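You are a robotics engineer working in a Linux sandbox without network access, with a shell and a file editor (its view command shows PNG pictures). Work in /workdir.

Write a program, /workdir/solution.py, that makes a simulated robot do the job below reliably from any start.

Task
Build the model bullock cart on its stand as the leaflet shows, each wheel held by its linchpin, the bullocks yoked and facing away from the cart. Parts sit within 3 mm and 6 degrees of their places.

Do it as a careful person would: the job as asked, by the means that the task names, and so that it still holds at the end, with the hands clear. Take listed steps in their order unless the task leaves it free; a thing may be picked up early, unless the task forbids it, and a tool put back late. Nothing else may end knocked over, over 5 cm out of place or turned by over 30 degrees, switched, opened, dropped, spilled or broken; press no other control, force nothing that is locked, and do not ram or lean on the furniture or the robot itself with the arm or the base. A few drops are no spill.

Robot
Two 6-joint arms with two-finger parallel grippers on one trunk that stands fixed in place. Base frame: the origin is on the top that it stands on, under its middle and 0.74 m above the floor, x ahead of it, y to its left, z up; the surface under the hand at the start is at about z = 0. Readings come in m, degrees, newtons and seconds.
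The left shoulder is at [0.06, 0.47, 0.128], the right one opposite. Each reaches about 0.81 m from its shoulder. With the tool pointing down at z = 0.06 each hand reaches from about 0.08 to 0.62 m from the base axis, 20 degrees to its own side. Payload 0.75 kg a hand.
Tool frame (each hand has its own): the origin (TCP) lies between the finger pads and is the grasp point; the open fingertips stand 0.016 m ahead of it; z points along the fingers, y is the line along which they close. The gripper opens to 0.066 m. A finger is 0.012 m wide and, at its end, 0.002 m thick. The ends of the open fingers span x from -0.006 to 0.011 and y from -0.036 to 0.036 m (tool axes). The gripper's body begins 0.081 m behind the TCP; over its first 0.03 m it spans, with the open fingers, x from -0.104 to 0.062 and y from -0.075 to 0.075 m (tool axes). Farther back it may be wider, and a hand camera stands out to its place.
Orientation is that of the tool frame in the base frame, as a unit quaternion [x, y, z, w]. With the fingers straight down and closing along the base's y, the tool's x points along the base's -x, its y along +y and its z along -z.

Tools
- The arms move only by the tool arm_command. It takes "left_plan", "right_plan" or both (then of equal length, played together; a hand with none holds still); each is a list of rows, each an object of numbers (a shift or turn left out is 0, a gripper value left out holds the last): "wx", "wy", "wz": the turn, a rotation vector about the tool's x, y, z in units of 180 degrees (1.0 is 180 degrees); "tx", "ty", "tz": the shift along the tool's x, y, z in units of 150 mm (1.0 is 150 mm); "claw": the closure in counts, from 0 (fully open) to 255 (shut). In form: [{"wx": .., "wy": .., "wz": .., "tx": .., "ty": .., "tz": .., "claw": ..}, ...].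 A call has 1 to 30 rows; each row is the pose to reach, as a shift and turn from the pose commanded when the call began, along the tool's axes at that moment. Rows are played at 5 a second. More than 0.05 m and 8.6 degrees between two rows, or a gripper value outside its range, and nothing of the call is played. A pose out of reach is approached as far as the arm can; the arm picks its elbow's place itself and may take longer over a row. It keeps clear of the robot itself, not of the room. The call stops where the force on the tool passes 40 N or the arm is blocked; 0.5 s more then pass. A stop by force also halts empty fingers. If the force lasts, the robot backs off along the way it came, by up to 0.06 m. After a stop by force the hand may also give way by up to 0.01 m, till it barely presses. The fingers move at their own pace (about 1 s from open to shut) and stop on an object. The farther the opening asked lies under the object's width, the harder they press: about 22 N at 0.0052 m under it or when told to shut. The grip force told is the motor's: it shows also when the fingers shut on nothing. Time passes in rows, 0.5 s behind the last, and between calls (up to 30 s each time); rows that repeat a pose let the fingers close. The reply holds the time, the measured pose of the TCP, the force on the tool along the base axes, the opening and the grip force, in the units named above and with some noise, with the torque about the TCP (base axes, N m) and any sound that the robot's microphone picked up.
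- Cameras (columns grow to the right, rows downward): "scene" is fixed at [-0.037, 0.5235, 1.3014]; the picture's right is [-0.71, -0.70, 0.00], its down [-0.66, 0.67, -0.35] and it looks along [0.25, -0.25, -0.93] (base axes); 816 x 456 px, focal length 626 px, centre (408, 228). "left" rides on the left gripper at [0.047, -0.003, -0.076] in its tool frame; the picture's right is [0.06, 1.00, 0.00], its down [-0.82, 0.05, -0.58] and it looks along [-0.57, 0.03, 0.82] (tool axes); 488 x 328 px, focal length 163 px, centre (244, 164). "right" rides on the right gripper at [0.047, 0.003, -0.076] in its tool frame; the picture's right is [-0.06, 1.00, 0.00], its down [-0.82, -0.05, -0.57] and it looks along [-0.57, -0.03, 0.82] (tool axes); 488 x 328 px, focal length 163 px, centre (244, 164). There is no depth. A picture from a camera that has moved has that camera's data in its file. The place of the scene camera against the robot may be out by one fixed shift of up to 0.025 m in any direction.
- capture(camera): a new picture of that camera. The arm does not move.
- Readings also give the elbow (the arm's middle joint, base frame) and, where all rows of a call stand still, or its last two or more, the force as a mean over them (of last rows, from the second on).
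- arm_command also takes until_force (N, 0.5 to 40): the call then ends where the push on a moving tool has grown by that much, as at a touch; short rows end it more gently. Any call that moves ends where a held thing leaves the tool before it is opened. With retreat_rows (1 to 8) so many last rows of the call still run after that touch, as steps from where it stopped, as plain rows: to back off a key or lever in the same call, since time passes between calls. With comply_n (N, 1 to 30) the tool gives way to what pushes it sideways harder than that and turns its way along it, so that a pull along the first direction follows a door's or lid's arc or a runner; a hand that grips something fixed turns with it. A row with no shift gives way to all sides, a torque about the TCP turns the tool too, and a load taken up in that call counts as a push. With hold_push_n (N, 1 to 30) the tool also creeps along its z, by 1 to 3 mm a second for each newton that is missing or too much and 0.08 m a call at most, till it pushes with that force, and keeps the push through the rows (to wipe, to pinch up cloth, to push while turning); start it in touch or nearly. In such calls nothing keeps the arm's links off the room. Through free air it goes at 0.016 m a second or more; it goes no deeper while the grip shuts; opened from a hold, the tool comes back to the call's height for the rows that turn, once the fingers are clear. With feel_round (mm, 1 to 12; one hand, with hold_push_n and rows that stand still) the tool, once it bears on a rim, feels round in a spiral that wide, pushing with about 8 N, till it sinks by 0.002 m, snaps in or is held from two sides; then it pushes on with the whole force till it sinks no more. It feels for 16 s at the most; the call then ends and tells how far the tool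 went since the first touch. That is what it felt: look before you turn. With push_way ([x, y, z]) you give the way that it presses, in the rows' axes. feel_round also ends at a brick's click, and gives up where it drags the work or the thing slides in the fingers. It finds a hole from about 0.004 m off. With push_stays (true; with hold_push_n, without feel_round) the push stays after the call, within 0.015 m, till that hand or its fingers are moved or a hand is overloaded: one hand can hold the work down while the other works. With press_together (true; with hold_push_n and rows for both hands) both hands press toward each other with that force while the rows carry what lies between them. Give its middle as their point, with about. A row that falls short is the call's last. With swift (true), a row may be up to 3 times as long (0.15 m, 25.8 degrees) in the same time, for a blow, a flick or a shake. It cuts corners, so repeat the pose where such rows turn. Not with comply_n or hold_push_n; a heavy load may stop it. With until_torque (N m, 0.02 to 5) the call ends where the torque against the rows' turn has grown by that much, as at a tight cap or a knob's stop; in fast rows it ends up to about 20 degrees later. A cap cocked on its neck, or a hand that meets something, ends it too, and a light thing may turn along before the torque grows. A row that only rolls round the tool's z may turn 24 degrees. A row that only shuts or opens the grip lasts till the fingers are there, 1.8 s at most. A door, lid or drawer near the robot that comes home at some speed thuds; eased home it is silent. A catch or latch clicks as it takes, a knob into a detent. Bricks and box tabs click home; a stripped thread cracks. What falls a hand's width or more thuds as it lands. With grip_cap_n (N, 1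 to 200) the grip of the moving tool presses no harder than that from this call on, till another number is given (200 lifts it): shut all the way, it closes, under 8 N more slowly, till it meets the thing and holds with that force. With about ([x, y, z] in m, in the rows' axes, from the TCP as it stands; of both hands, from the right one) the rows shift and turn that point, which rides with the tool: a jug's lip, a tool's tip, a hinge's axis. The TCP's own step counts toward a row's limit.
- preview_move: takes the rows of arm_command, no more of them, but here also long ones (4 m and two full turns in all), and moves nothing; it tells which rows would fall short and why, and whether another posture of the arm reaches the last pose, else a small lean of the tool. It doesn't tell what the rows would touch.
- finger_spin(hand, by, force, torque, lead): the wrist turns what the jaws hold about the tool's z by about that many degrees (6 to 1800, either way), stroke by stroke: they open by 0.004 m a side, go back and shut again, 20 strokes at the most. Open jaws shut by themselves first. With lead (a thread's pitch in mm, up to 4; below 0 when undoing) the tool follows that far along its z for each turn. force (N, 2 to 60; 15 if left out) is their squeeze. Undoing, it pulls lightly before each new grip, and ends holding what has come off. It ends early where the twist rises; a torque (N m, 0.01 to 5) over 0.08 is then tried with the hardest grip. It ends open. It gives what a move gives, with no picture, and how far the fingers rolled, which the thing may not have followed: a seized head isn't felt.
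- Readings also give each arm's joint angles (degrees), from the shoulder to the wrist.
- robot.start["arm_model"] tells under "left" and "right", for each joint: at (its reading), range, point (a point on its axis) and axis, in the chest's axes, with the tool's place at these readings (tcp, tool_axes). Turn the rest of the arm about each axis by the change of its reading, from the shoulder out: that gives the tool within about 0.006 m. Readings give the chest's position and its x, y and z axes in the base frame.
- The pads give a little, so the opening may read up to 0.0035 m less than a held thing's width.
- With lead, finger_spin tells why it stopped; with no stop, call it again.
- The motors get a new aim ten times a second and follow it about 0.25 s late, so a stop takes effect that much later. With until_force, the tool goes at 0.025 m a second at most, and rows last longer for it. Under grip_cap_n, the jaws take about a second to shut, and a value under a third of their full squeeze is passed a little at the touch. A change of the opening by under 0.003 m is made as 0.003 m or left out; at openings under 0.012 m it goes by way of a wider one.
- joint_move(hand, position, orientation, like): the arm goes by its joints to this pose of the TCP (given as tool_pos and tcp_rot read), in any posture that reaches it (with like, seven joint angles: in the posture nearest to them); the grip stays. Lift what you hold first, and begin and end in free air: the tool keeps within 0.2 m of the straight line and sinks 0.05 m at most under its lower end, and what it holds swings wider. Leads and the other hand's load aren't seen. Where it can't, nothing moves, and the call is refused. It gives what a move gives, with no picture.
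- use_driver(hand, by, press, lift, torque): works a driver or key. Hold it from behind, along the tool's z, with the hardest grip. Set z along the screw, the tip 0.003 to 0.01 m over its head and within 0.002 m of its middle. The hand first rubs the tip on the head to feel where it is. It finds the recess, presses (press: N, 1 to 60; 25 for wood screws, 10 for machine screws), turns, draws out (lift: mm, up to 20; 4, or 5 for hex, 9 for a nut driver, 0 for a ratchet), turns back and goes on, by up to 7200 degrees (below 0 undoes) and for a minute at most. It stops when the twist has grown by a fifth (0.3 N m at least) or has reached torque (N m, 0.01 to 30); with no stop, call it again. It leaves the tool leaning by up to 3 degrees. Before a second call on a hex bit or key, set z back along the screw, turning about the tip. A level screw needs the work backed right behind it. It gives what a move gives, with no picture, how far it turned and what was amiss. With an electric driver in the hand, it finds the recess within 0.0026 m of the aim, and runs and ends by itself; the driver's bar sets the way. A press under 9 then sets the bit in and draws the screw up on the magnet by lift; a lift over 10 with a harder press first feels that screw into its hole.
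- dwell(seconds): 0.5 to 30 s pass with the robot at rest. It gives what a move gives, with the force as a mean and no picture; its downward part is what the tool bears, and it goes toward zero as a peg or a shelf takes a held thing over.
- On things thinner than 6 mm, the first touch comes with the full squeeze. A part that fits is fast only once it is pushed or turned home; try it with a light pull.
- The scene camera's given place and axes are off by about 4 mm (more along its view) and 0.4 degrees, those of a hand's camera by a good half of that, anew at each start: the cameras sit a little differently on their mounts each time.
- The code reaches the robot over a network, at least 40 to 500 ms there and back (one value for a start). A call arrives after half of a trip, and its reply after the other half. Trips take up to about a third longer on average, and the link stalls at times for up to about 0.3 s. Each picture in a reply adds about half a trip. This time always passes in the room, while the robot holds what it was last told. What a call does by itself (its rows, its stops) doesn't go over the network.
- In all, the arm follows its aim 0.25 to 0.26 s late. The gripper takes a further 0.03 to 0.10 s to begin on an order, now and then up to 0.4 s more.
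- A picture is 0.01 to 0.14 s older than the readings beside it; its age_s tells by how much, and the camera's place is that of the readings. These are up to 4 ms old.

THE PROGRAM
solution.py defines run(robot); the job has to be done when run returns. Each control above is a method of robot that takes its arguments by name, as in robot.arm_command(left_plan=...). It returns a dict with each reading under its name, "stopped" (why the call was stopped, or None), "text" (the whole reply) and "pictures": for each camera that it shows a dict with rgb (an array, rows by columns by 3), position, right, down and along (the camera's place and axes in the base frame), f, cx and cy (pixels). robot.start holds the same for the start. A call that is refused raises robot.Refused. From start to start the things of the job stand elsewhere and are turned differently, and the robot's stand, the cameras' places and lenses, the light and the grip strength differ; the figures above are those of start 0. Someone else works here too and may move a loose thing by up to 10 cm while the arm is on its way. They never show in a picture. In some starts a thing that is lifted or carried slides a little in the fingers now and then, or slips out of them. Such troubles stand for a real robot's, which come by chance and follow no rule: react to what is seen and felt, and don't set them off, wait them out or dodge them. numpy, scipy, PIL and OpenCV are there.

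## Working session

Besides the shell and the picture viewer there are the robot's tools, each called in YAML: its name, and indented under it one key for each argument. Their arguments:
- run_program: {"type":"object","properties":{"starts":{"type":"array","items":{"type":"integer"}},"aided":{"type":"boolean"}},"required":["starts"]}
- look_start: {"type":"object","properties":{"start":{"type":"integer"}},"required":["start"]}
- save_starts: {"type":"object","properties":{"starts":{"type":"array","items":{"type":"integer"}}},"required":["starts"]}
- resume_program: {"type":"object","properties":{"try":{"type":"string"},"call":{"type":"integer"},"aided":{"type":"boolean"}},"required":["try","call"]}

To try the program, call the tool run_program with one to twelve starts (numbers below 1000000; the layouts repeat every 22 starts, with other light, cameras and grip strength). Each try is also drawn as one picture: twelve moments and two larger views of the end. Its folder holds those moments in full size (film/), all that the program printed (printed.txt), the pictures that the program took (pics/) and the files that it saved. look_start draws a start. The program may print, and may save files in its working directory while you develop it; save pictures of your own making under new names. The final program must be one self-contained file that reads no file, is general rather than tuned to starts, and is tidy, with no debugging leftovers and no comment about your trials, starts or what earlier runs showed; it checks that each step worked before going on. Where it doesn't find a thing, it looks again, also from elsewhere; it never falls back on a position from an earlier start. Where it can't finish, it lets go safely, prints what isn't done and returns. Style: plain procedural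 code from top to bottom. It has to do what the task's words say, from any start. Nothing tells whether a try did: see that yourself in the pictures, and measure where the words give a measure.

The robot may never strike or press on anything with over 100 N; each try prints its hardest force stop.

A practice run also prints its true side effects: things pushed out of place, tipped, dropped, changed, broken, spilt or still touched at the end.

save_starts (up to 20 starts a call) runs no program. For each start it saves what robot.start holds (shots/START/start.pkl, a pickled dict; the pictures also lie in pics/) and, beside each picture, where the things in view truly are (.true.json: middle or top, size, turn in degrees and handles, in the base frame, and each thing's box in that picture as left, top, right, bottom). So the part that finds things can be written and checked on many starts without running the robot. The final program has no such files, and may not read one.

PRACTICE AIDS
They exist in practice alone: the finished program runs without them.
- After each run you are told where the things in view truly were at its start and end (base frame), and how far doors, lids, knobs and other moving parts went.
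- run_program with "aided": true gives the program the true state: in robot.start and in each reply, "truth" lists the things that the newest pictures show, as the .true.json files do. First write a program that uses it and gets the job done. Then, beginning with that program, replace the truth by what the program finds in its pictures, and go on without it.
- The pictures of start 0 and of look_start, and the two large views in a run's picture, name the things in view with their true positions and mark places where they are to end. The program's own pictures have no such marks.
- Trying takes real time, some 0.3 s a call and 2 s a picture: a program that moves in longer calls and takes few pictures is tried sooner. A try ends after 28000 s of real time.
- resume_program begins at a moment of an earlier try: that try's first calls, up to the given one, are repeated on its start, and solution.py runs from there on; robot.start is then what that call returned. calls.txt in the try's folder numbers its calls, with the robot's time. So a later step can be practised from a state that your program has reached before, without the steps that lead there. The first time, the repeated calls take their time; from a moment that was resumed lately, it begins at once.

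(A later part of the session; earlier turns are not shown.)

```bash
cd /workdir; cat src/p5_motion.py src/p6_looking.py
```

```text
# ---------------------------------------------------------------- room and reach

# The robot's trunk stops each waist at the side where it stands.
LIMITS = {"left": np.array([[-75, -95, -58, -165, 14, -170], [150, 64, 84, 165, 121, 170]]) * DEG,
          "right": np.array([[-150, -95, -58, -165, 14, -170], [75, 64, 84, 165, 121, 170]]) * DEG}
ROOMY = 25 * MM


def strain(arm, tools):
    """A cost for each tool pose that grows near the arm's limits and is infinite beyond them."""
    q = joints_at(arm.side, tools) - arm.offsets
    spare = np.minimum(q - LIMITS[arm.side][0], LIMITS[arm.side][1] - q)
    cost = 0.6 * np.exp(-np.maximum(spare, 0) / (8 * DEG)).sum(-1) + 0.15 * q[..., 3] ** 2
    return np.where((spare < 0).any(-1), np.inf, cost)


def moved(pose, cover):
    return np.c_[apply(pose, cover[:, :3]), cover[:, 3]]


def link_balls(side, q):
    """Balls along the upper arm and the forearm."""
    points = linkage(side, q)[1]
    middles = np.vstack([np.linspace(points[1], points[2], 9)[3:], np.linspace(points[2], points[4], 9)])
    return np.c_[middles, np.full(len(middles), 38 * MM)]


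def load_balls(arm, gap=None):
    """Balls that cover the hand and what it holds, in the tool's frame."""
    hand = hand_balls(arm.gap if gap is None else gap)
    return np.vstack([hand, moved(arm.held.pose, arm.held.cover)]) if arm.held else hand


def obstacles(but=None, arm=None):
    """A search tree over the things that no hand holds, the arms' bases and an arm with its next poses."""
    covers = [moved(place_of(body), body.cover) for body in world.things
              if body.known and body is not but and body.parent not in world.arms]
    covers += [moved(frame(shoulder * (1, 1, 0)), BASE_BALLS) for shoulder in SHOULDER.values()]
    points = [cover[:, :3] for cover in covers]
    if arm:
        links = link_balls(arm.side, arm.joints + arm.offsets)
        shell = surface_points(egg((0, 0, 0), (38, 38, 38)), 15) * MM
        points.append((links[:, None, :3] + shell).reshape(-1, 3))
        points += [apply(tool, load_balls(arm)[:, :3]) for tool in [place_of(arm)] + arm.bound_for]
    return cKDTree(np.vstack(points), balanced_tree=False, compact_nodes=False)


def clearances(tree, poses, cover, floor=0.0):
    """How far, up to ROOMY, each of some balls is from the obstacles and the table at each pose."""
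    points = cover[:, :3] @ poses[..., :3, :3].swapaxes(-1, -2) + poses[..., None, :3, 3]
    apart = tree.query(points, distance_upper_bound=ROOMY + cover[:, 3].max())[0]
    return np.minimum(np.minimum(apart, points[..., 2] - floor) - cover[:, 3], ROOMY)


def room(tree, poses, cover, floor=0.0):
    return clearances(tree, poses, cover, floor).min(-1)


# ---------------------------------------------------------------- moving an arm
# A soft joint rests DROOP off its command and trails it by SLACK. It stops at the same place
# again only if it arrives the same way, so fine moves end with a run-up of the joints.

DROOP = np.array([0, 1.0, 0.5, 0, 0, 0]) * DEG
SLACK = np.array([0.11, 0.62, 0.36, 0.15, 0.2, 0.13]) * DEG
RUN_UP = np.array([1.0, 2.0, 1.6, 1.8, 1.8, 1.8]) * DEG
SHOULDER_ONLY = np.eye(6)[1]
FULL_GAP = 66 * MM


class Setback(Exception):
    """A step that did not work out and may be tried again."""


def take_readings(reply):
    for arm in world.arms:
        axes = Rotation.from_quat(reply[arm.side + "_tcp_rot"]).as_matrix()
        joints = joints_at(arm.side, frame(reply[arm.side + "_tool_pos"], axes))
        if abs(joints - arm.joints).max() > 0:
            set_joints(arm, joints)
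        arm.gap = max(reply[arm.side + "_finger_gap"], 0)
        arm.form = hand_shape(arm.gap)


def plan_for(arm, path, gap):
    """The argument that takes an arm through some commanded joint angles."""
    back = inv(tool_at(arm.side, arm.command))
    claw = {} if gap is None else {"claw": int(np.clip(round(255 * (1 - gap / FULL_GAP)), 0, 255))}
    twists = [to_twist(back @ tool_at(arm.side, q)) / np.repeat([0.15, np.pi], 3) for q in path]
    return {arm.side + "_plan": [dict(zip(("tx", "ty", "tz", "wx", "wy", "wz"), t.tolist()), **claw) for t in twists]}


def play(arm, path, gap=None):
    """Commands a row for each set of joint angles. Tells whether they were all played."""
    for first in range(0, len(path), 30):
        piece = path[first:first + 30]
        reply = world.robot.arm_command(**plan_for(arm, piece, gap))
        take_readings(reply)
        arm.command = piece[-1]
        if reply["stopped"] or "out of reach" in reply["text"]:
            arm.command = arm.joints - arm.lag.mean(0)
            return False
    return True


def readings_for(arm, tool):
    """The joint readings at which the tool truly has this pose."""
    return joints_at(arm.side, tool @ inv(arm.pose)) - arm.offsets


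def command_for(arm, readings, ways=0):
    """The command at which the joints stop at these readings when they arrive in these directions."""
    return readings - arm.lag.mean(0) - ways * (arm.lag[0] - arm.lag[1]) / 2


def allowed(arm, tool, gap):
    """Asks the robot whether it would let the hand have this pose."""
    path = [command_for(arm, readings_for(arm, tool))]
    return "no clear posture" not in world.robot.preview_move(**plan_for(arm, path, gap))["text"]


def set_gap(arm, gap):
    """Works the fingers, with the arm no longer pushing in any direction."""
    play(arm, [command_for(arm, arm.joints)] * 4, gap)


def tools_along(arm, path):
    return np.array([tool_at(arm.side, q + arm.offsets) for q in path])


def steps_between(arm, start, end, length, angle):
    """Joint angles from start (left out) to end, in tool steps of about this length and angle at most."""
    tools = tools_along(arm, np.linspace(start, end, 9))
    steps = np.array([to_twist(inv(a) @ b) for a, b in zip(tools, tools[1:])])
    count = 8 * max(norm(steps[:, :3], axis=1).max() / length, norm(steps[:, 3:], axis=1).max() / angle)
    return list(np.linspace(start, end, int(count) + 2)[1:])


def route_is_clear(arm, tree, corners):
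    """Whether a path keeps clear; near its ends it may be as tight as they are."""
    if np.isinf(strain(arm, tools_along(arm, corners[1:]))).any():
        return False
    path = corners[:1] + [q for a, b in zip(corners, corners[1:]) for q in steps_between(arm, a, b, 0.015, 5 * DEG)]
    tools = tools_along(arm, path)
    clear = room(tree, tools, load_balls(arm))
    from_ends = norm(tools[:, None, :3, 3] - tools[[0, -1], :3, 3], axis=2)
    if (clear < np.minimum((clear[[0, -1]] - 3 * MM + 0.15 * from_ends).min(1), 18 * MM)).any():
        return False
    return room(tree, frame(), np.vstack([link_balls(arm.side, q + arm.offsets) for q in path[1::3]])) > 0


def travel(arm, tool):
    """Goes to a pose round the obstacles, to within the joints' slack."""
    tree, chance = obstacles(arm=arm.other), world.chance
    here, goal = place_of(arm), readings_for(arm, tool)
    for attempt in range(60):
        corners = [arm.joints]
        for end in (here, tool)[:2 * (attempt > 0)]:
            aside = chance.normal(size=3) * 0.03 * (attempt > 8) - end[:3, 2] * 0.04 * (attempt % 2 == 0)
            corners.append(readings_for(arm, frame(aside + Z * 0.018 * (attempt % 9 + 1)) @ end))
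        if attempt > 20:
            corners.insert(2, readings_for(arm, arm.home) + chance.normal(size=6) * 0.15)
        corners = corners[:1] + list(np.clip(corners[1:] + [goal], *(LIMITS[arm.side] + [[1e-4], [-1e-4]])))
        if route_is_clear(arm, tree, corners[:-1] + [goal]):
            break
    else:
        raise Setback("no clear way for the %s arm" % arm.side)
    path = [arm.command]
    for corner in corners[1:]:
        path += steps_between(arm, path[-1], command_for(arm, corner), 0.03 if arm.held else 0.04, 7.5 * DEG)
        path.append(path[-1])
    if not play(arm, path[1:]):
        raise Setback("the %s arm was stopped on its way" % arm.side)


def park(arm):
    if norm(place_of(arm)[:3, 3] - arm.home[:3, 3]) > 0.03:
        travel(arm, arm.home)


def line_between(arm, start, end, step=5 * MM):
    """Joint readings along a straight line of tool poses. Joints that would hardly turn are kept still."""
    twist = to_twist(inv(start) @ end)
    parts = np.linspace(0, 1, int(max(norm(twist[:3]) / step, norm(twist[3:]) / (3 * DEG))) + 2)
    line = np.array([readings_for(arm, start @ from_twist(twist * part)) for part in parts])
    return np.where(np.ptp(line, axis=0) < 0.12 * DEG, line[-1], line)


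def follow(arm, line):
    """Moves along a line of readings, taking up the slack of each joint just before it is to turn."""
    ways = np.sign(np.diff(line, axis=0))
    commands = list(command_for(arm, line, np.vstack([ways, ways[-1]])))
    return play(arm, commands + commands[-1:])


def shift(arm, way):
    """Moves the hand straight by a short way in the base frame."""
    here = place_of(arm)
    return follow(arm, line_between(arm, here, frame(way) @ here))


def dip(arm, tool):
    """The turn of the shoulder alone that lowers the tool by a millimetre."""
    return SHOULDER_ONLY * MM / norm((tool[:3, 3] - SHOULDER[arm.side])[:2])


def off_line(arm, line, points, along, joints=None):
    """How far some points of the hand are from the end of a line, with a weight for the way along it."""
    joints = arm.joints if joints is None else joints
    here, before, end = (apply(tool_at(arm.side, q), points) for q in (joints, line[-2], line[-1]))
    way = unit(end - before)
    return norm(here - end - (1 - along) * way * ((here - end) * way).sum(1, keepdims=True), axis=1).max()


def settle(arm, line, points, along, tolerance, rounds=8):
    """Runs up along a line of readings, and again, until some points of the hand end within the tolerance."""
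    still = np.ptp(line, axis=0) == 0
    ways = np.where(still, 1, np.sign(line[-1] - line[-2]))
    for attempt in range(rounds):
        shares = [off_line(arm, line, points, along, line[-1] + error) for error in np.diag(arm.joints - line[-1])]
        again = ~still | (np.array(shares) > 0.4 * tolerance)
        aims = command_for(arm, line, ways)
        aims[2:] -= 0.7 * SLACK * still
        path = steps_between(arm, arm.command, aims[0] - ways * 2 * SLACK, 0.015, 6 * DEG)
        path += [aims[0] - ways * RUN_UP * part for part in (1, 1, 0.5)] + list(aims) + [aims[-1]]
        if not play(arm, np.where(again, path, arm.command)):
            raise Setback("the %s arm was stopped near its goal" % arm.side)
        error = np.clip(arm.joints - line[-1], -1.5 * DEG, 1.5 * DEG) * again
        arm.lag = arm.lag + error / (1 + 0.7 * attempt) * np.where([ways > 0, ways < 0], 1, 0.7)
        note("settle", attempt, off_line(arm, line, points, along) / MM, (arm.joints - line[-1]) / DEG, ways * again)
        if off_line(arm, line, points, along) < tolerance * (1 + 0.12 * attempt):
            break


# ---------------------------------------------------------------- looking

MOUNTS = {"left": from_twist([0.04705, -0.0027, -0.0752, -0.48996, -0.46076, 1.45931]),
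          "right": from_twist([0.04705, 0.0028, -0.0766, -0.46829, -0.49793, 1.57509])}
CLEAR_RAY = unit(np.array([-0.2, 0, 1]))


def upright(x, y, z, heading=0):
    """A tool pose with the fingers down."""
    return frame((x, y, z)) @ turn(Z, heading * DEG) @ turn(Y, np.pi)


def set_up(robot):
    world.robot, world.chance, world.doubt = robot, np.random.default_rng(1), np.zeros((0, 0))
    world.bodies, world.things, world.arms = [], [], []
    for side, s in zip(SHOULDER, SIDES):
        arm = new_body(side, None, frame(), WOBBLE)
        arm.side, arm.held, arm.bound_for, arm.home = side, None, [], upright(0.27, 0.42 * s, 0.2)
        arm.joints, arm.offsets, arm.lag = np.zeros(6), np.zeros(6), np.array([DROOP - SLACK, DROOP + SLACK])
        arm.offset_slot = new_states(np.diag((np.array([1.5, 1, 1, 4, 1.2, 1.5]) * DEG) ** 2))
        arm.camera = new_body(side + " camera", None, MOUNTS[side], spread(2, 0.3), arm)
        world.arms.append(arm)
    take_readings(robot.start)
    for arm, other in zip(world.arms, world.arms[::-1]):
        arm.other, arm.command = other, arm.joints - DROOP
        arm.lens = as_picture(arm, robot.start["pictures"][arm.side])


def new_thing(name, form):
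    body = new_body(name, form, frame(), spread(1, 1))
    body.known, body.cover = False, skin(form)
    world.things.append(body)
    return body


def put(body, pose, doubt):
    """Forgets where a thing was and takes it to be at this pose, with a doubt given in the base's axes."""
    world.doubt[body.slot], world.doubt[:, body.slot] = 0, 0
    body.pose, body.parent, body.known = pose, None, True
    loosen(body, doubt, frame(apply(pose, body.form.middle)))


def as_picture(arm, shot):
    rgb = shot["rgb"].astype(np.float32)
    return Record(arm=arm, rgb=rgb, light=(rgb / 255) ** 2.2, paints={}, f=shot["f"],
                  centre=np.array([shot["cx"], shot["cy"]]) - 0.5)


def take_picture(arm):
    return as_picture(arm, world.robot.capture(camera=arm.side)["pictures"][arm.side])


def see(picture, body):
    """Fits a body in a picture and, if the picture bears the fit out, takes it in."""
    fit = fit_body(picture, body)
    good = bool(fit) and fit.count >= 15 and fit.support > 0.5 and fit.surprise < 60
    log_fit(picture, body, fit, good)
    if good:
        take_fit(picture, body, fit)
    return good


def track(picture, body, doubt, about=None):
    """As see, but if that fails the body is sought farther afield, by multiples of a doubt."""
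    kept = world.doubt.copy()
    for wider in (0, 1, 3.5):
        loosen(body, doubt * wider**2, about)
        if see(picture, body):
            return True
    world.doubt = kept
    return False


SLID, JOGGED = spread((2.5, 2.5, 0), (0, 0, 1.2)), spread(1.5, 3)


def look(arm, *bodies):
    """Takes a picture and fits the landmarks and then the bodies. Tells whether those were all seen."""
    picture = take_picture(arm)
    for body in world.landmarks:
        if body.known and body not in bodies:
            track(picture, body, SLID) if body is world.stand else see(picture, body)
    return all([track(picture, body, *likely_shift(body)) for body in bodies])


def likely_shift(body):
    """The doubt of a body that was disturbed, and the frame in which it is given."""
    if body.parent in world.arms:
        return spread((1.5, 0.5, 1.5), (2, 5, 2)), place_of(body.parent) @ frame((TIP - 5 * Z) * MM)
    return SLID if body in world.landmarks and not body.parent else JOGGED, frame(middle_of(body))


def disturb(body, size=1.0):
    doubt, about = likely_shift(body)
    loosen(body, doubt * size**2, about)


def middle_of(body):
    return apply(place_of(body), body.form.middle)


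def views_of(arm, point, distances, steepest=0, flattest=75):
    """Tool poses, the easiest first, from which the camera looks past the fingers at a point."""
    chance, count = world.chance, 2500
    angles = np.c_[chance.uniform(0, 360, count), 180 - chance.uniform(steepest, flattest, count),
                   chance.uniform(0, 360, count)]
    tools = np.tile(frame(), (count, 1, 1))
    tools[:, :3, :3] = Rotation.from_euler("ZYZ", angles, degrees=True).as_matrix()
    seen_at = arm.camera.pose[:3, 3] + CLEAR_RAY * chance.uniform(*distances, (count, 1))
    tools[:, :3, 3] = point - (tools[:, :3, :3] @ seen_at[..., None])[..., 0]
    costs = strain(arm, tools) + 0.25 * abs(joints_at(arm.side, tools) - arm.joints).max(1)
    order = np.argsort(costs)[:min(150, np.isfinite(costs).sum())]
    order = order[room(obstacles(arm=arm.other), tools[order], load_balls(arm), 0.02) > 16 * MM]
    return tools[order], costs[order]


def view_gain(arm, tool, body):
    """How much a picture from this pose would tell of a body, beyond what is known."""
    view = inv(tool @ arm.camera.pose)
    blockers = [(arm.form, inv(arm.camera.pose))]
    blockers += [(other.form, view @ place_of(other)) for other in world.things + [arm.other]
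                 if other.known and other is not body]
    slope = outline(arm.lens, body.form, view @ place_of(body), blockers, 3).slope
    doubt = world.doubt[body.slot, body.slot] + spread(0.05, 0.05)
    return np.linalg.slogdet(np.eye(6) + 4 * doubt @ slope.T @ slope)[1]


def go_to_view(arm, body, point=None, distances=(0.12, 0.2)):
    """Brings an empty hand's camera to where it learns most about a body."""
    point = middle_of(body) if point is None else point
    tools, costs = views_of(arm, point, distances, 15, 85)
    tools, costs = tools[:40], costs[:40]
    merits = np.array([view_gain(arm, tool, body) for tool in tools]) - 2 * costs
    for k in np.argsort(-merits)[:3]:
        try:
            travel(arm, tools[k])
            return True
        except Setback:
            pass
    return False
```

```bash
cd /workdir; cat src/p7_planning.py src/p8_actions.py
```

```text
# ---------------------------------------------------------------- the parts and how they may be held


def grips(point, closing, toward, width, leans, depth, cost=0.0, spare=14):
    """Ways to pinch a point, so far behind the fingertips, with the tool leaning about the closing line."""
    found = []
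    for lean, s in itertools.product(leans, SIDES):
        ahead = apply(turn(closing, lean * DEG), toward)
        axes = np.c_[np.cross(s * closing, ahead), s * closing, ahead]
        tool = frame(np.array(point) * MM, axes) @ frame((depth * Z - TIP) * MM)
        found.append(Record(tool=tool, width=width * MM, spare=spare * MM, cost=cost))
    return found


def opening(grip):
    return min(grip.width + grip.spare, FULL_GAP)


ROUND = [turn(Z, angle * DEG) for angle in range(0, 360, 15)]
HALF_TURN = [frame(), turn(Z, np.pi)]
LEANS = range(-60, 61, 15)

# twins: turns after which a part looks the same. feet: points that enter its seat first.
# depth: how far they go in, in mm.
KINDS = {
    "wheel": Record(
        twins=ROUND + [turn(Y, np.pi) @ spin for spin in ROUND], feet=[(0, 0, 0)], depth=35.5, tolerance=0.7,
        grips=grips((0, 36.5, 0), Z, -Y, 8, [0], 14)),
    "pin": Record(
        twins=ROUND, feet=[(0, 0, 0)], depth=12.5, tolerance=0.3,
        grips=grips((0, 0, 29), Y, -Z, 11.5, [0, 15, 30], 5, 0, 10) + grips((0, 0, 29), Y, -Z, 11.5, [45, 55], 2.5, 0.5, 9)
        + grips((0, 0, 30), Y, -Z, 11.5, [70, 90], 3, 0.3, 8) + grips((0, 0, 14), Y, -Z, 5.5, [90, 110], 3.5, 0.5, 8)
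        + [grip for x in (-2.5, 0, 2.5) for grip in grips((x, 0, 18.5), Z, Y, 37, [0], 3, 1.0, 10)]),
    "bullock": Record(
        twins=[frame()], feet=[(-30, 0, 0), (30, 0, 0)], depth=8, tolerance=0.27,
        grips=grips((-8, 0, 52), Y, -Z, 25.5, LEANS, 6) + grips((10, 0, 52), Y, -Z, 23, [0, 15, 30, 45], 5, 0.7)
        + grips((-18, 0, 52), Y, -Z, 23, [0, -15, -30, -45, -60], 5, 0.7)
        + [grip for s in SIDES for grip in grips((-8, 0, 52), unit(Y + 0.25 * s * Z), unit(0.25 * s * Y - Z), 26,
                                                 range(-30, 31, 15), 8, 0.8)]),
    "bed": Record(
        twins=[frame()], feet=[(x, 0, 0) for x in PEGS_X], depth=11.5, tolerance=0.45,
        grips=grips((-14, 0, 7), Y, -Z, 56, LEANS, 5)),
    "rail": Record(
        twins=HALF_TURN, feet=[(-42, 0, 0), (42, 0, 0)], depth=8, tolerance=0.27,
        grips=grips((0, 0, 40), Y, -Z, 5, LEANS, 8) + grips((28, 0, 40), Y, -Z, 5, LEANS, 8, 0.5)),
    "doll": Record(
        twins=ROUND, feet=[(0, 0, 0)], depth=8, tolerance=0.5,
        grips=grips((0, 0, 21), Y, -Z, 14, [0, 15, 30, 45, 60], 4)),
    "yoke": Record(
        twins=HALF_TURN + [frame(10 * MM * Z) @ turn(axis, np.pi) for axis in (X, Y)], feet=[(0, 0, 0)], depth=14, tolerance=0.45,
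        grips=grips((0, 0, 6), X, -Z, 13, [0, 15, 30, 45], 4) + grips((0, 25, 6), X, -Z, 13, LEANS, 4, 0.5)),
}


def new_part(name, kind, form, base, place, way=Z):
    """A part with its seat on a base; way is the direction in which it would come off."""
    part = new_thing(name, form)
    part.kind, part.base, part.way, part.done, part.tries = KINDS[kind], base, way, False, 0
    part.seat = frame(np.array(place) * MM) @ turn(X, np.pi / 2 if kind == "wheel" else 0)
    part.twins, part.depth, part.passes = np.array(part.kind.twins), part.kind.depth * MM, None
    return part


def list_things():
    """The things of the job; the parts come in the leaflet's order."""
    stand = new_thing("stand", STAND)
    world.landmarks = [stand, new_thing("left board", BOARD), new_thing("right board", BOARD)]
    new_thing("leaflet", LEAFLET)
    sides = (("left", 1), ("right", -1))
    parts = [new_part(side + " wheel", "wheel", WHEEL, stand, (AXLE_X, 44.3 * s, AXLE_Z), s * Y) for side, s in sides]
    parts += [new_part(side + " linchpin", "pin", PIN, stand, (AXLE_X, PIN_Y * s, 50.5)) for side, s in sides]
    parts += [new_part(coat + " bullock", "bullock", bullock(coat), stand, (72, y, 8))
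              for coat, y in (("white", -32), ("black", 32))]
    bed = new_part("bed", "bed", BED, stand, (0, 0, 68))
    parts += [bed] + [new_part(side + " rail", "rail", RAIL, bed, (-75, 22 * s, 4)) for side, s in sides]
    parts += [new_part("doll", "doll", DOLL, bed, (-14, 0, 4)), new_part("yoke", "yoke", YOKE, bed, (97.2, 0, 12))]
    world.stand, world.parts = stand, parts


def misfit(part):
    """How far a part is out of its seat along its way and across it, and by what angle it is turned."""
    pose, seats = relative(part.base, part)[0], part.seat @ part.twins
    seat = seats[(seats[:, :3, :3] * pose[:3, :3]).sum((1, 2)).argmax()]
    off = apply(pose, part.form.middle) - apply(seat, part.form.middle)
    turned = to_twist(inv(seat) @ pose)[3:]
    out = off @ part.way
    return out, norm(off - out * part.way), norm(turned[:2] if len(part.twins) >= len(ROUND) else turned)


def is_seated(part):
    out, across, angle = misfit(part)
    return abs(out) < 2.2 * MM and across < 2.2 * MM and angle < 5 * DEG


# ---------------------------------------------------------------- planning

STAND_OFF, LET_GO, PASS_COST = 16 * MM, 7 * MM, 2.5

def crowding(clear, least):
    """A cost for balls that are close to something; infinite if one is closer than least."""
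    cost = np.log1p(np.exp(-np.maximum(clear, 0) / (1.5 * MM)).sum(-1) / 4)
    return np.where(clear.min(-1) < least, np.inf, cost)


def reach_costs(arm, tree, poses, grip, gap, way):
    """For each pose of a part, what it costs to have the hand there and to leave along a way."""
    tools = poses @ grip.tool
    lean = 1 + tools[:, 2, 2]
    costs = np.maximum(strain(arm, tools), strain(arm, frame(way) @ tools)) + lean + grip.cost
    best = np.argsort(costs)[:min(16, np.isfinite(costs).sum())]
    costs[np.setdiff1d(np.arange(len(costs)), best)] = np.inf
    for part in (0, 0.2, 0.5, 1):
        best = best[np.isfinite(costs[best])]
        clear = clearances(tree, frame(way * part) @ tools[best], hand_balls(gap))
        costs[best] += crowding(clear, 0.5 * MM if part == 0 else 1.2 * MM) * (1 if part == 0 else 0.4)
    return costs


def seat_costs(arm, part, grip, tree):
    base = place_of(part.base)
    way = base[:3, :3] @ part.way * (part.depth + STAND_OFF)
    return reach_costs(arm, tree, base @ part.seat @ part.twins, grip, grip.width + LET_GO, way)


def pass_costs(part, give):
    """For each grip and twin, what it costs to take the part from a hand that has the grip give."""
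    tree = cKDTree(hand_balls(give.width + LET_GO)[:, :3])
    costs = np.full((len(part.kind.grips), len(part.twins)), np.inf)
    for row, take in zip(costs, part.kind.grips):
        tools = inv(give.tool) @ part.twins @ take.tool
        apart = tools[:, 2, 2] < np.cos(55 * DEG)
        if apart.any():
            clear = clearances(tree, tools[apart], hand_balls(opening(take))[::2], -9)
            clear[:, -len(PALM_BALLS) // 2:] -= 12 * MM
            row[apart] = PASS_COST + take.cost + crowding(clear, 2.5 * MM) + 0.3 * abs(tools[apart, 2, 2] + 0.2)
    return costs


def costs_to_finish(part, passes):
    """For each arm and grip, the cost of seating the part after at most so many hand-overs."""
    tree, grips = obstacles(part), part.kind.grips
    costs = {arm: np.array([seat_costs(arm, part, grip, tree).min() for grip in grips]) for arm in world.arms}
    if passes and part.passes is None:
        part.passes = np.array([pass_costs(part, give).min(1) for give in grips])
    for _ in range(passes):
        costs = {arm: np.minimum(costs[arm], (part.passes + costs[arm.other]).min(1)) for arm in world.arms}
    return costs


def vary(costs, part):
    """After failures, the choice is left more and more to chance."""
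    return costs + world.chance.uniform(0, min(0.5 * part.tries, 2), np.shape(costs))


def plan_pick(part, way):
    """The arm and the grip with which to take a part that lies still."""
    tree, poses = obstacles(), place_of(part) @ part.twins
    picks = np.array([[reach_costs(arm, tree, poses, grip, opening(grip), way) for grip in part.kind.grips]
                      for arm in world.arms])
    for passes in (0, 2):
        finish = costs_to_finish(part, passes)
        costs = vary(picks + np.array([finish[arm] for arm in world.arms])[..., None], part)
        if costs.min() < PASS_COST + 1.5:
            break
    for best in np.argsort(costs, axis=None)[:min(40, np.isfinite(costs).sum())]:
        a, g, t = np.unravel_index(best, costs.shape)
        arm, grip = world.arms[a], twin_grip(part, g, t)
        inward = unit((SHOULDER[arm.side] - middle_of(part)) * (1, 1, 0))
        if allowed(arm, frame(3 * MM * inward) @ place_of(part) @ grip.tool, opening(grip)):
            note("plan", part.name, arm.side, g, t, picks[a, g, t], costs[a, g, t], costs.min(), passes)
            return arm, grip
    raise Setback("no way to take the " + part.name)


def twin_grip(part, g, t):
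    grip = part.kind.grips[g]
    return Record(tool=part.twins[t] @ grip.tool, width=grip.width, spare=grip.spare)


def plan_held(arm, part):
    """Either the twin as which to seat a held part, or else the grip with which the other hand is to take it."""
    grip = Record(tool=inv(part.pose), width=part.width, spare=LET_GO, cost=0)
    seats = vary(seat_costs(arm, part, grip, obstacles()), part)
    if seats.min() > PASS_COST + 1:
        passes = vary(pass_costs(part, grip) + costs_to_finish(part, 2)[arm.other][:, None], part)
        note("held", seats.min(), passes.min(), np.unravel_index(passes.argmin(), passes.shape))
        if passes.min() < seats.min():
            return None, twin_grip(part, *np.unravel_index(passes.argmin(), passes.shape))
    if np.isinf(seats.min()):
        raise Setback("no way to seat the " + part.name)
    note("seat", arm.side, seats.min())
    return part.twins[seats.argmin()], None


def meeting_places(giver, part, grip):
    """Poses of a held part, the best first, at which the other hand can take it with a grip."""
    count = 20000
    poses = np.tile(frame(), (count, 1, 1))
    poses[:, :3, :3] = Rotation.random(count, random_state=world.chance).as_matrix()
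    poses[:, :3, 3] = world.chance.uniform((0.24, -0.08, 0.15), (0.38, 0.08, 0.24), (count, 3))
    gives, takes = poses @ inv(part.pose), poses @ grip.tool
    facing = (takes[:, 1, 2] - gives[:, 1, 2]) * np.sign(SHOULDER[giver.side][1])
    costs = strain(giver, gives) + strain(giver.other, takes) - facing + 0.5 * (gives[:, 2, 2] + takes[:, 2, 2])
    costs += 0.1 * abs(joints_at(giver.side, gives) - giver.joints).max(1)
    best, tree = np.argsort(costs)[:min(40, np.isfinite(costs).sum())], obstacles()
    clear = np.minimum(room(tree, gives[best], load_balls(giver), 0.05),
                       room(tree, takes[best], hand_balls(opening(grip)), 0.05))
    return poses[best[clear > 20 * MM]]


# ---------------------------------------------------------------- taking, passing and seating a part

FINGERTIPS = np.array([TIP]) * MM


def has_hold(arm, width):
    return max(width - 5 * MM, 1 * MM) < arm.gap < width + 3 * MM


def watch(arm, size, watcher=None):
    """Measures how the part lies in the hand, with the hand's own camera and perhaps the other's."""
    if arm.gap < 0.8 * MM:
        raise Setback("the %s is no longer held" % arm.held.name)
    disturb(arm.held, size)
    return any([look(camera, arm.held) for camera in (arm, watcher) if camera])


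def close_on(arm, part, grip, way):
    """Brings the open hand in along a way to a grip on the part, and shuts it."""
    def tool(out):
        return frame(way * out) @ place_of(part) @ grip.tool

    set_gap(arm, opening(grip))
    travel(arm, tool(1.3))
    if not look(arm, part):
        raise Setback("the %s is not where it was" % part.name)
    settle(arm, line_between(arm, tool(1.3), tool(0.8)), FINGERTIPS, 0.6, 1.5 * MM, 3)
    look(arm, part)
    for attempt in range(3):
        line = line_between(arm, tool(0.9), tool(0))
        if off_line(arm, line, FINGERTIPS, 0.8) < 1.1 * MM:
            break
        settle(arm, line, FINGERTIPS, 0.8, 0.7 * MM, 5)
        look(arm, part)
    note("at grip", to_twist(inv(tool(0)) @ place_of(arm)) * U6)
    set_gap(arm, 0)
    note("gap", arm.gap / MM, grip.width / MM)
    if not has_hold(arm, grip.width):
        set_gap(arm, opening(grip))
        shift(arm, way)
        raise Setback("the fingers missed the " + part.name)
    attach(part, arm)
    arm.held, part.width = part, grip.width


def let_go(arm, way):
    """Opens the fingers a little and draws them off along a way; upward, at first by the shoulder alone."""
    set_gap(arm, arm.gap + LET_GO + 1 * MM)
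    arm.held = None
    if unit(way)[2] > 0.99:
        follow(arm, arm.joints - np.outer((0, 5, 10, 14), dip(arm, place_of(arm))))
    shift(arm, way)


def pick(part):
    way = Z * 28 * MM
    if go_to_view(min(world.arms, key=lambda arm: norm(middle_of(part) - SHOULDER[arm.side])), part):
        look(min(world.arms, key=lambda arm: norm(middle_of(part) - SHOULDER[arm.side])), part)
    arm, grip = plan_pick(part, way)
    park(arm.other)
    close_on(arm, part, grip, way)
    shift(arm, way)
    watch(arm, 1)
    note("lifted", to_twist(inv(grip.tool) @ inv(part.pose)) * U6, arm.gap / MM)


def hand_over(giver, part, grip):
    taker = giver.other
    places = meeting_places(giver, part, grip)
    if not len(places):
        raise Setback("no place to pass the " + part.name)
    park(taker)
    travel(giver, places[0] @ inv(part.pose))
    watch(giver, 0.5)
    close_on(taker, part, grip, -(places[0] @ grip.tool)[:3, 2] * 25 * MM)
    let_go(giver, -place_of(giver)[:3, 2] * 35 * MM)
    watch(taker, 1, giver)
    note("passed", to_twist(inv(grip.tool) @ inv(part.pose)) * U6, taker.gap / MM)


def way_in(arm, part, tool_for):
    """Lines of readings: one that ends just before the seat, and one on from there into it."""
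    reach = max(part.depth - 13 * MM, -1.5 * MM)
    if abs(part.way[2]) < 0.5:
        before = tool_for(part.depth + 3 * MM)
        return (line_between(arm, tool_for(part.depth + STAND_OFF), before, 3 * MM),
                line_between(arm, before, tool_for(reach), 2.5 * MM))
    # Going down by the shoulder alone leaves the other joints where they have settled.
    tool = tool_for(part.depth - 0.7 * MM)
    rim, down = readings_for(arm, tool), dip(arm, tool)
    inside = line_between(arm, tool_for(part.depth - 4.5 * MM), tool_for(reach), 2.5 * MM)
    return rim - np.outer((15, 15, 12, 8.5, 5), down), np.vstack([rim + np.outer((-4, -2, 0, 2, 3), down), inside])


def seat(arm, part, twin):
    nudge = np.zeros(3)

    def tool_for(out):
        return place_of(part.base) @ frame(part.way * out + nudge) @ part.seat @ twin @ inv(part.pose)

    park(arm.other)
    travel(arm, tool_for(part.depth + STAND_OFF))
    watch(arm, 0.7)
    arm.bound_for = [tool_for(part.depth * k) for k in (0, 0.5, 1)]
    mouth = apply(tool_for(part.depth) @ part.pose, np.mean(part.kind.feet, 0) * MM)
    watcher = arm.other if go_to_view(arm.other, part, mouth) else None
    arm.bound_for = []
    checkpoint("standoff")
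    tolerance = part.kind.tolerance * MM
    for attempt in range(6):
        for aiming in range(5):
            watch(arm, 0.1, watcher)
            before, inside = way_in(arm, part, tool_for)
            feet = apply(part.pose, np.array(part.kind.feet) * MM)
            note("aim", off_line(arm, before, feet, 0.1) / MM, np.array(misfit(part)) * U6[1:4])
            if aiming and off_line(arm, before, feet, 0.1) < tolerance * (1 + 0.25 * aiming):
                break
            settle(arm, before, feet, 0.1, tolerance if aiming else 2 * tolerance)
        follow(arm, inside)
        for push in range(3):
            disturb(world.stand, 0.4)
            watch(arm, 0.8, watcher)
            out, across, angle = misfit(part)
            note("entered", out / MM, across / MM, angle / DEG, "hand", to_twist(inv(tool_for(0)) @ place_of(arm)) * U6)
            if out < 1.2 * MM or out > part.depth - 2.5 * MM:
                break
            follow(arm, line_between(arm, place_of(arm), tool_for(-MM * (push + part.way[2])), 2.5 * MM))
        if out < 3 * MM:
            break
        shift(arm, place_of(part.base)[:3, :3] @ part.way * (part.depth + 8 * MM - out))
        disturb(world.stand, 0.4)
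        disturb(part, 0.5)
        nudge = np.cross(part.way, world.chance.normal(size=3)) * 0.15 * MM * attempt
    else:
        raise Setback("the %s does not go in" % part.name)
    attach(part, part.base)
    let_go(arm, Z * 20 * MM)
    disturb(world.stand, 0.4)
    disturb(part, 0.6)
    for camera in filter(None, (arm, watcher)):
        look(camera, part)
    note("released", np.array(misfit(part)) * U6[1:4])
    part.done = is_seated(part)


def build_in(part):
    while not part.done and part.tries < 3:
        holder = part.parent if part.parent in world.arms else None
        try:
            if not holder:
                pick(part)
            else:
                twin, grip = plan_held(holder, part)
                if grip:
                    hand_over(holder, part, grip)
                else:
                    seat(holder, part, twin)
                    part.tries += 1
        except Setback as setback:
            say(setback)
            part.tries += 1
        checkpoint(part.name)
```

```bash
cd /workdir; cat dev/harness.py dev/lib.py w/v.py
```

```text
"""development only: logging, truth"""
from lib import *
import lib,os
LOG=[]; T0=time.time(); NPIC=[0]; TRUTH={}
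np.set_printoptions(precision=2,suppress=True,linewidth=200)
OUT=open('notes.txt','w') if os.getcwd().startswith('/workdir/runs') else sys.stdout
def note(*a):
    OUT.write(f'[{Rob.calls}] '+' '.join(f'{x:.2f}' if isinstance(x,float) else str(x) for x in a)+'\n'); OUT.flush()
def say(*a): note(*a); print(f'[{Rob.calls}]',*[f'{x:.2f}' if isinstance(x,float) else x for x in a])
class Rob:
    calls=0
    def __init__(s,robot): s.r=robot; s.start=robot.start; s.Refused=robot.Refused; s.keep(robot.start)
    def keep(s,r):
        if r.get('truth'):
            s.truth=r['truth']
            for t in r['truth']: TRUTH.setdefault(t['name'],[]).append(t)
    def __getattr__(s,n):
        if n.startswith('__'): raise AttributeError(n)
        def f(**kw):
            r=getattr(s.r,n)(**kw); Rob.calls+=1; s.keep(r)
            if n!='capture': s.last=r
            if r.get('stopped') or 'out of reach' in r.get('text',''): note('!!',n,r.get('stopped'),' '.join(l for l in r['text'].split('\n') if not l.startswith(('left_','right_','chest')))[:400])
            return r
        return f
def state():
    return dict(doubt=world.doubt.copy(),bodies={b.name:dict(pose=b.pose.copy(),parent=b.parent and b.parent.name,known=b.known,**({k:np.copy(getattr(b,k)) for k in('joints','offsets','lag','command','gap')} if b.side else {}),
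        held=b.held.name if b.side and b.held else None,extra={k:v for k,v in vars(b).items() if k in('done','width','tries')}) for b in world.bodies})
def restore(S):
    world.doubt=S['doubt'].copy(); N={b.name:b for b in world.bodies}
    for n,d in S['bodies'].items():
        b=N[n]; b.pose=d['pose'].copy(); b.parent=N.get(d['parent']); b.known=d['known']; vars(b).update(d.get('extra',{}))
        if b.side:
            for k in('joints','offsets','lag','command'): setattr(b,k,d[k].copy())
            b.gap=float(d['gap']); b.form=hand_shape(b.gap); b.held=N.get(d['held'])
def checkpoint(tag=''):
    pickle.dump(state(),open(f'cp{Rob.calls}.pkl','wb')); note('CHECKPOINT',Rob.calls,tag)
_take=lib.take_picture
def take_picture(arm):
    p=_take(arm); p.n=len(LOG)
    LOG.append(dict(call=Rob.calls,side=arm.side,rgb=p.rgb.astype(np.uint8),f=p.f,centre=p.centre,state=state(),fits=[],truth=getattr(world.robot,'truth',None)))
    return p
def log_fit(p,body,fit,good):
    if not hasattr(p,'n'): return
    if fit:
        LOG[p.n]['fits'].append(Record(name=body.name,uv=fit.edges.uv.astype(np.float32),good=fit.edges.good,ok=good,text=f'{body.name} n{fit.count} s{fit.support:.2f} c{fit.colour:.2f} x{getattr(fit,"surprise",0):.0f}',pose=fit.pose))
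        if body not in world.landmarks or (not good and fit.count>60): note(f' pic{p.n}',p.arm.side[0],LOG[p.n]['fits'][-1].text,'' if good else 'REJECT')
    elif body not in world.landmarks: note(f' pic{p.n}',p.arm.side[0],body.name,'not in view')
def save(): pickle.dump(LOG,open('log.pkl','wb'))
lib.note=note; lib.log_fit=log_fit; lib.take_picture=take_picture
def Rz(d): return turn(Z,d*DEG)
def truth_pose(t):
    n=t['name']; c=np.array(t['centre']); y=t.get('yaw',0); up=t.get('tilt',0)<45; f=t.get('foot_top_z',[0])[0]
    at=lambda R,mid:frame(c-R[:3,:3]@np.array(mid)*MM)@R
    if n=='cart stand': return frame(c*[1,1,0])@Rz(y-90)
    if 'board' in n: return frame(c*[1,1,0])@Rz(y+90)
    if n=='cart leaflet': return frame((c[0]-.0965,c[1],0))@Rz(y+90)
    if n=='cart wheel': return at(Rz(y)@turn(X,np.pi/2) if not up else Rz(y),(0,0,0))
    if n=='brass linchpin': return at(Rz(y) if up else Rz(y)@turn(X,np.pi/2),(0,0,18.5))
    if 'doll' in n: return at(Rz(y),(0,0,20.7))
    if 'bullock' in n: return at(Rz(y-90),(10,0,42.7))
    if n=='cart bed': return at(Rz(y-90),(-9.5,0,13))
    if 'rail' in n: return at(Rz(y+90),(0,0,21.5))
    if 'yoke' in n: return at(Rz(y+90),(0,0,5))
lib.say=say; lib.checkpoint=checkpoint
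def init_truth(robot,extra=[]):
    T=sorted(list(robot.start['truth'])+extra,key=lambda t:t['centre'][1])
    names={'cart stand':['stand'],'cart wheel board':['left board'],'cart body board':['right board'],'cart leaflet':['leaflet'],'cart wheel':['left wheel','right wheel'],'brass linchpin':['left linchpin','right linchpin'],'white toy bullock':['white bullock'],'black toy bullock':['black bullock'],'cart bed':['bed'],'cart side rail':['left rail','right rail'],'green peg doll':['doll'],'cart yoke':['yoke']}
    B={b.name:b for b in world.things}
    for t in T:
        if names.get(t['name']):
            b=B[names[t['name']].pop(0)]; put(b,truth_pose(t),spread((2,2,.3),(.05,.05,1)) if b in world.landmarks else spread(1.5,1.5))
    return B
def calib():
    for a,pts in zip(world.arms,([(.33,.2,.02),(.35,.42,.02),(.3,.3,.02),(.35,.1,.02)],[(.35,-.04,.02),(.35,.12,.02),(.3,-.1,.02)])):
        see(take_picture(a),a); park(a.other)
        for p in pts:
            V,c=views_of(a,np.array(p),(.22,.3),10,45); travel(a,V[min(5,len(V)-1)]); look(a)
        set_gap(a,.02); see(take_picture(a),a); set_gap(a,.066)
        note(a.side,a.offsets/DEG,to_twist(inv(MOUNTS[a.side])@a.camera.pose)*U6)
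import glob,pickle,sys,time
for _f in sorted(glob.glob('/workdir/src/p*.py')): exec(compile(open(_f).read(),_f,'exec'))
np.set_printoptions(precision=2,suppress=True,linewidth=200)
U6=np.array([1e3,1e3,1e3,57.3,57.3,57.3])
def mkpic(p):
    R=Rotation.from_matrix(np.array([p['right'],p['down'],p['along']],float).T).as_matrix()
    return Record(rgb=p['rgb'].astype(np.float32),light=(p['rgb'].astype(np.float32)/255)**2.2,f=p['f'],centre=np.array([p['cx']-.5,p['cy']-.5]),paints={},given=frame(p['position'],R))
def draw(pic,EE,s=2,crop=None,text='',r=None):
    im=cv2.resize(pic.rgb[...,::-1].astype(np.uint8),None,fx=s,fy=s,interpolation=cv2.INTER_CUBIC)
    for E in EE:
        for i,p in enumerate(E.uv):
            ok=E.good[i] if hasattr(E,'good') else None
            cv2.circle(im,tuple(int(round(x)) for x in((p+.5)*s-.5)*16),int(16*(r or 0.5+s/8)),(255,255,0) if ok is None else (0,255,0) if ok else (255,0,255),-1,cv2.LINE_AA,4)
    if crop is not None:
        c=[int(max(0,v)*s) for v in crop]; im=im[c[1]:c[3],c[0]:c[2]].copy()
    if im.size==0: im=np.zeros((20,20,3),np.uint8)
    cv2.putText(im,text,(3,14),0,.5,(0,0,0),3); cv2.putText(im,text,(3,14),0,.5,(255,255,255),1)
    return im
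def tile(ims,cols,out='/workdir/w/a.png'):
    ims=list(ims); H=max(i.shape[0] for i in ims); W=max(i.shape[1] for i in ims)
    ims=[cv2.copyMakeBorder(i,0,H-i.shape[0],0,W-i.shape[1],0) for i in ims]
    while len(ims)%cols: ims.append(ims[0]*0)
    cv2.imwrite(out,np.vstack([np.hstack(ims[i:i+cols]) for i in range(0,len(ims),cols)]))
def zoom(pic,EE,size=380,text='',pad=8,centre=None):
    uv=np.vstack([E.uv for E in (centre or EE)]); c=(uv.min(0)+uv.max(0))/2; h=np.ptp(uv,axis=0).max()/2+pad; s=size/2/h
    M=np.array([[s,0,size/2-s*c[0]],[0,s,size/2-s*c[1]]]); im=cv2.warpAffine(pic.rgb[...,::-1].astype(np.uint8),M,(size,size),flags=cv2.INTER_CUBIC)
    for E in EE:
        for i,p in enumerate(E.uv):
            ok=E.good[i] if hasattr(E,'good') else None
            cv2.circle(im,tuple(int(round(x)) for x in(M@[*p,1])*16),16,(255,255,0) if ok is None else (0,255,0) if ok else (255,0,255),-1,cv2.LINE_AA,4)
    cv2.putText(im,text,(3,14),0,.5,(0,0,0),3); cv2.putText(im,text,(3,14),0,.5,(255,255,255),1)
    return im
# v.py run idx,idx,a-b [size] [cols] [name to zoom on|-] 
import sys; sys.path.insert(0,'/workdir/dev')
from lib import *
run=sorted(glob.glob(f'/workdir/runs/{sys.argv[1]}*'))[-1]; L=pickle.load(open(run+'/log.pkl','rb'))
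I=[]
for s in sys.argv[2].split(','):
    I+=list(range(int(s.split('-')[0]),int(s.split('-')[1])+1)) if '-' in s else [int(s)]
size=float(sys.argv[3]) if len(sys.argv)>3 else 1; cols=int(sys.argv[4]) if len(sys.argv)>4 else 3; name=sys.argv[5] if len(sys.argv)>5 else '-'; bare=len(sys.argv)>6
ims=[]
for i in I:
    if i>=len(L): continue
    e=L[i]; p=Record(rgb=e['rgb']); F=e['fits']
    if name=='-': ims.append(draw(p,[] if bare else F,size,text=f"{i} {e['side'][0]} "+' '.join(f.name[:6]+('' if f.ok else '!') for f in F)))
    else:
        C=[f for f in F if name in f.name]
        if C: ims.append(zoom(p,[] if bare else F,int(size),f"{i} {e['side'][0]} "+C[-1].text,pad=22,centre=C[-1:]))
tile(ims,cols)
```

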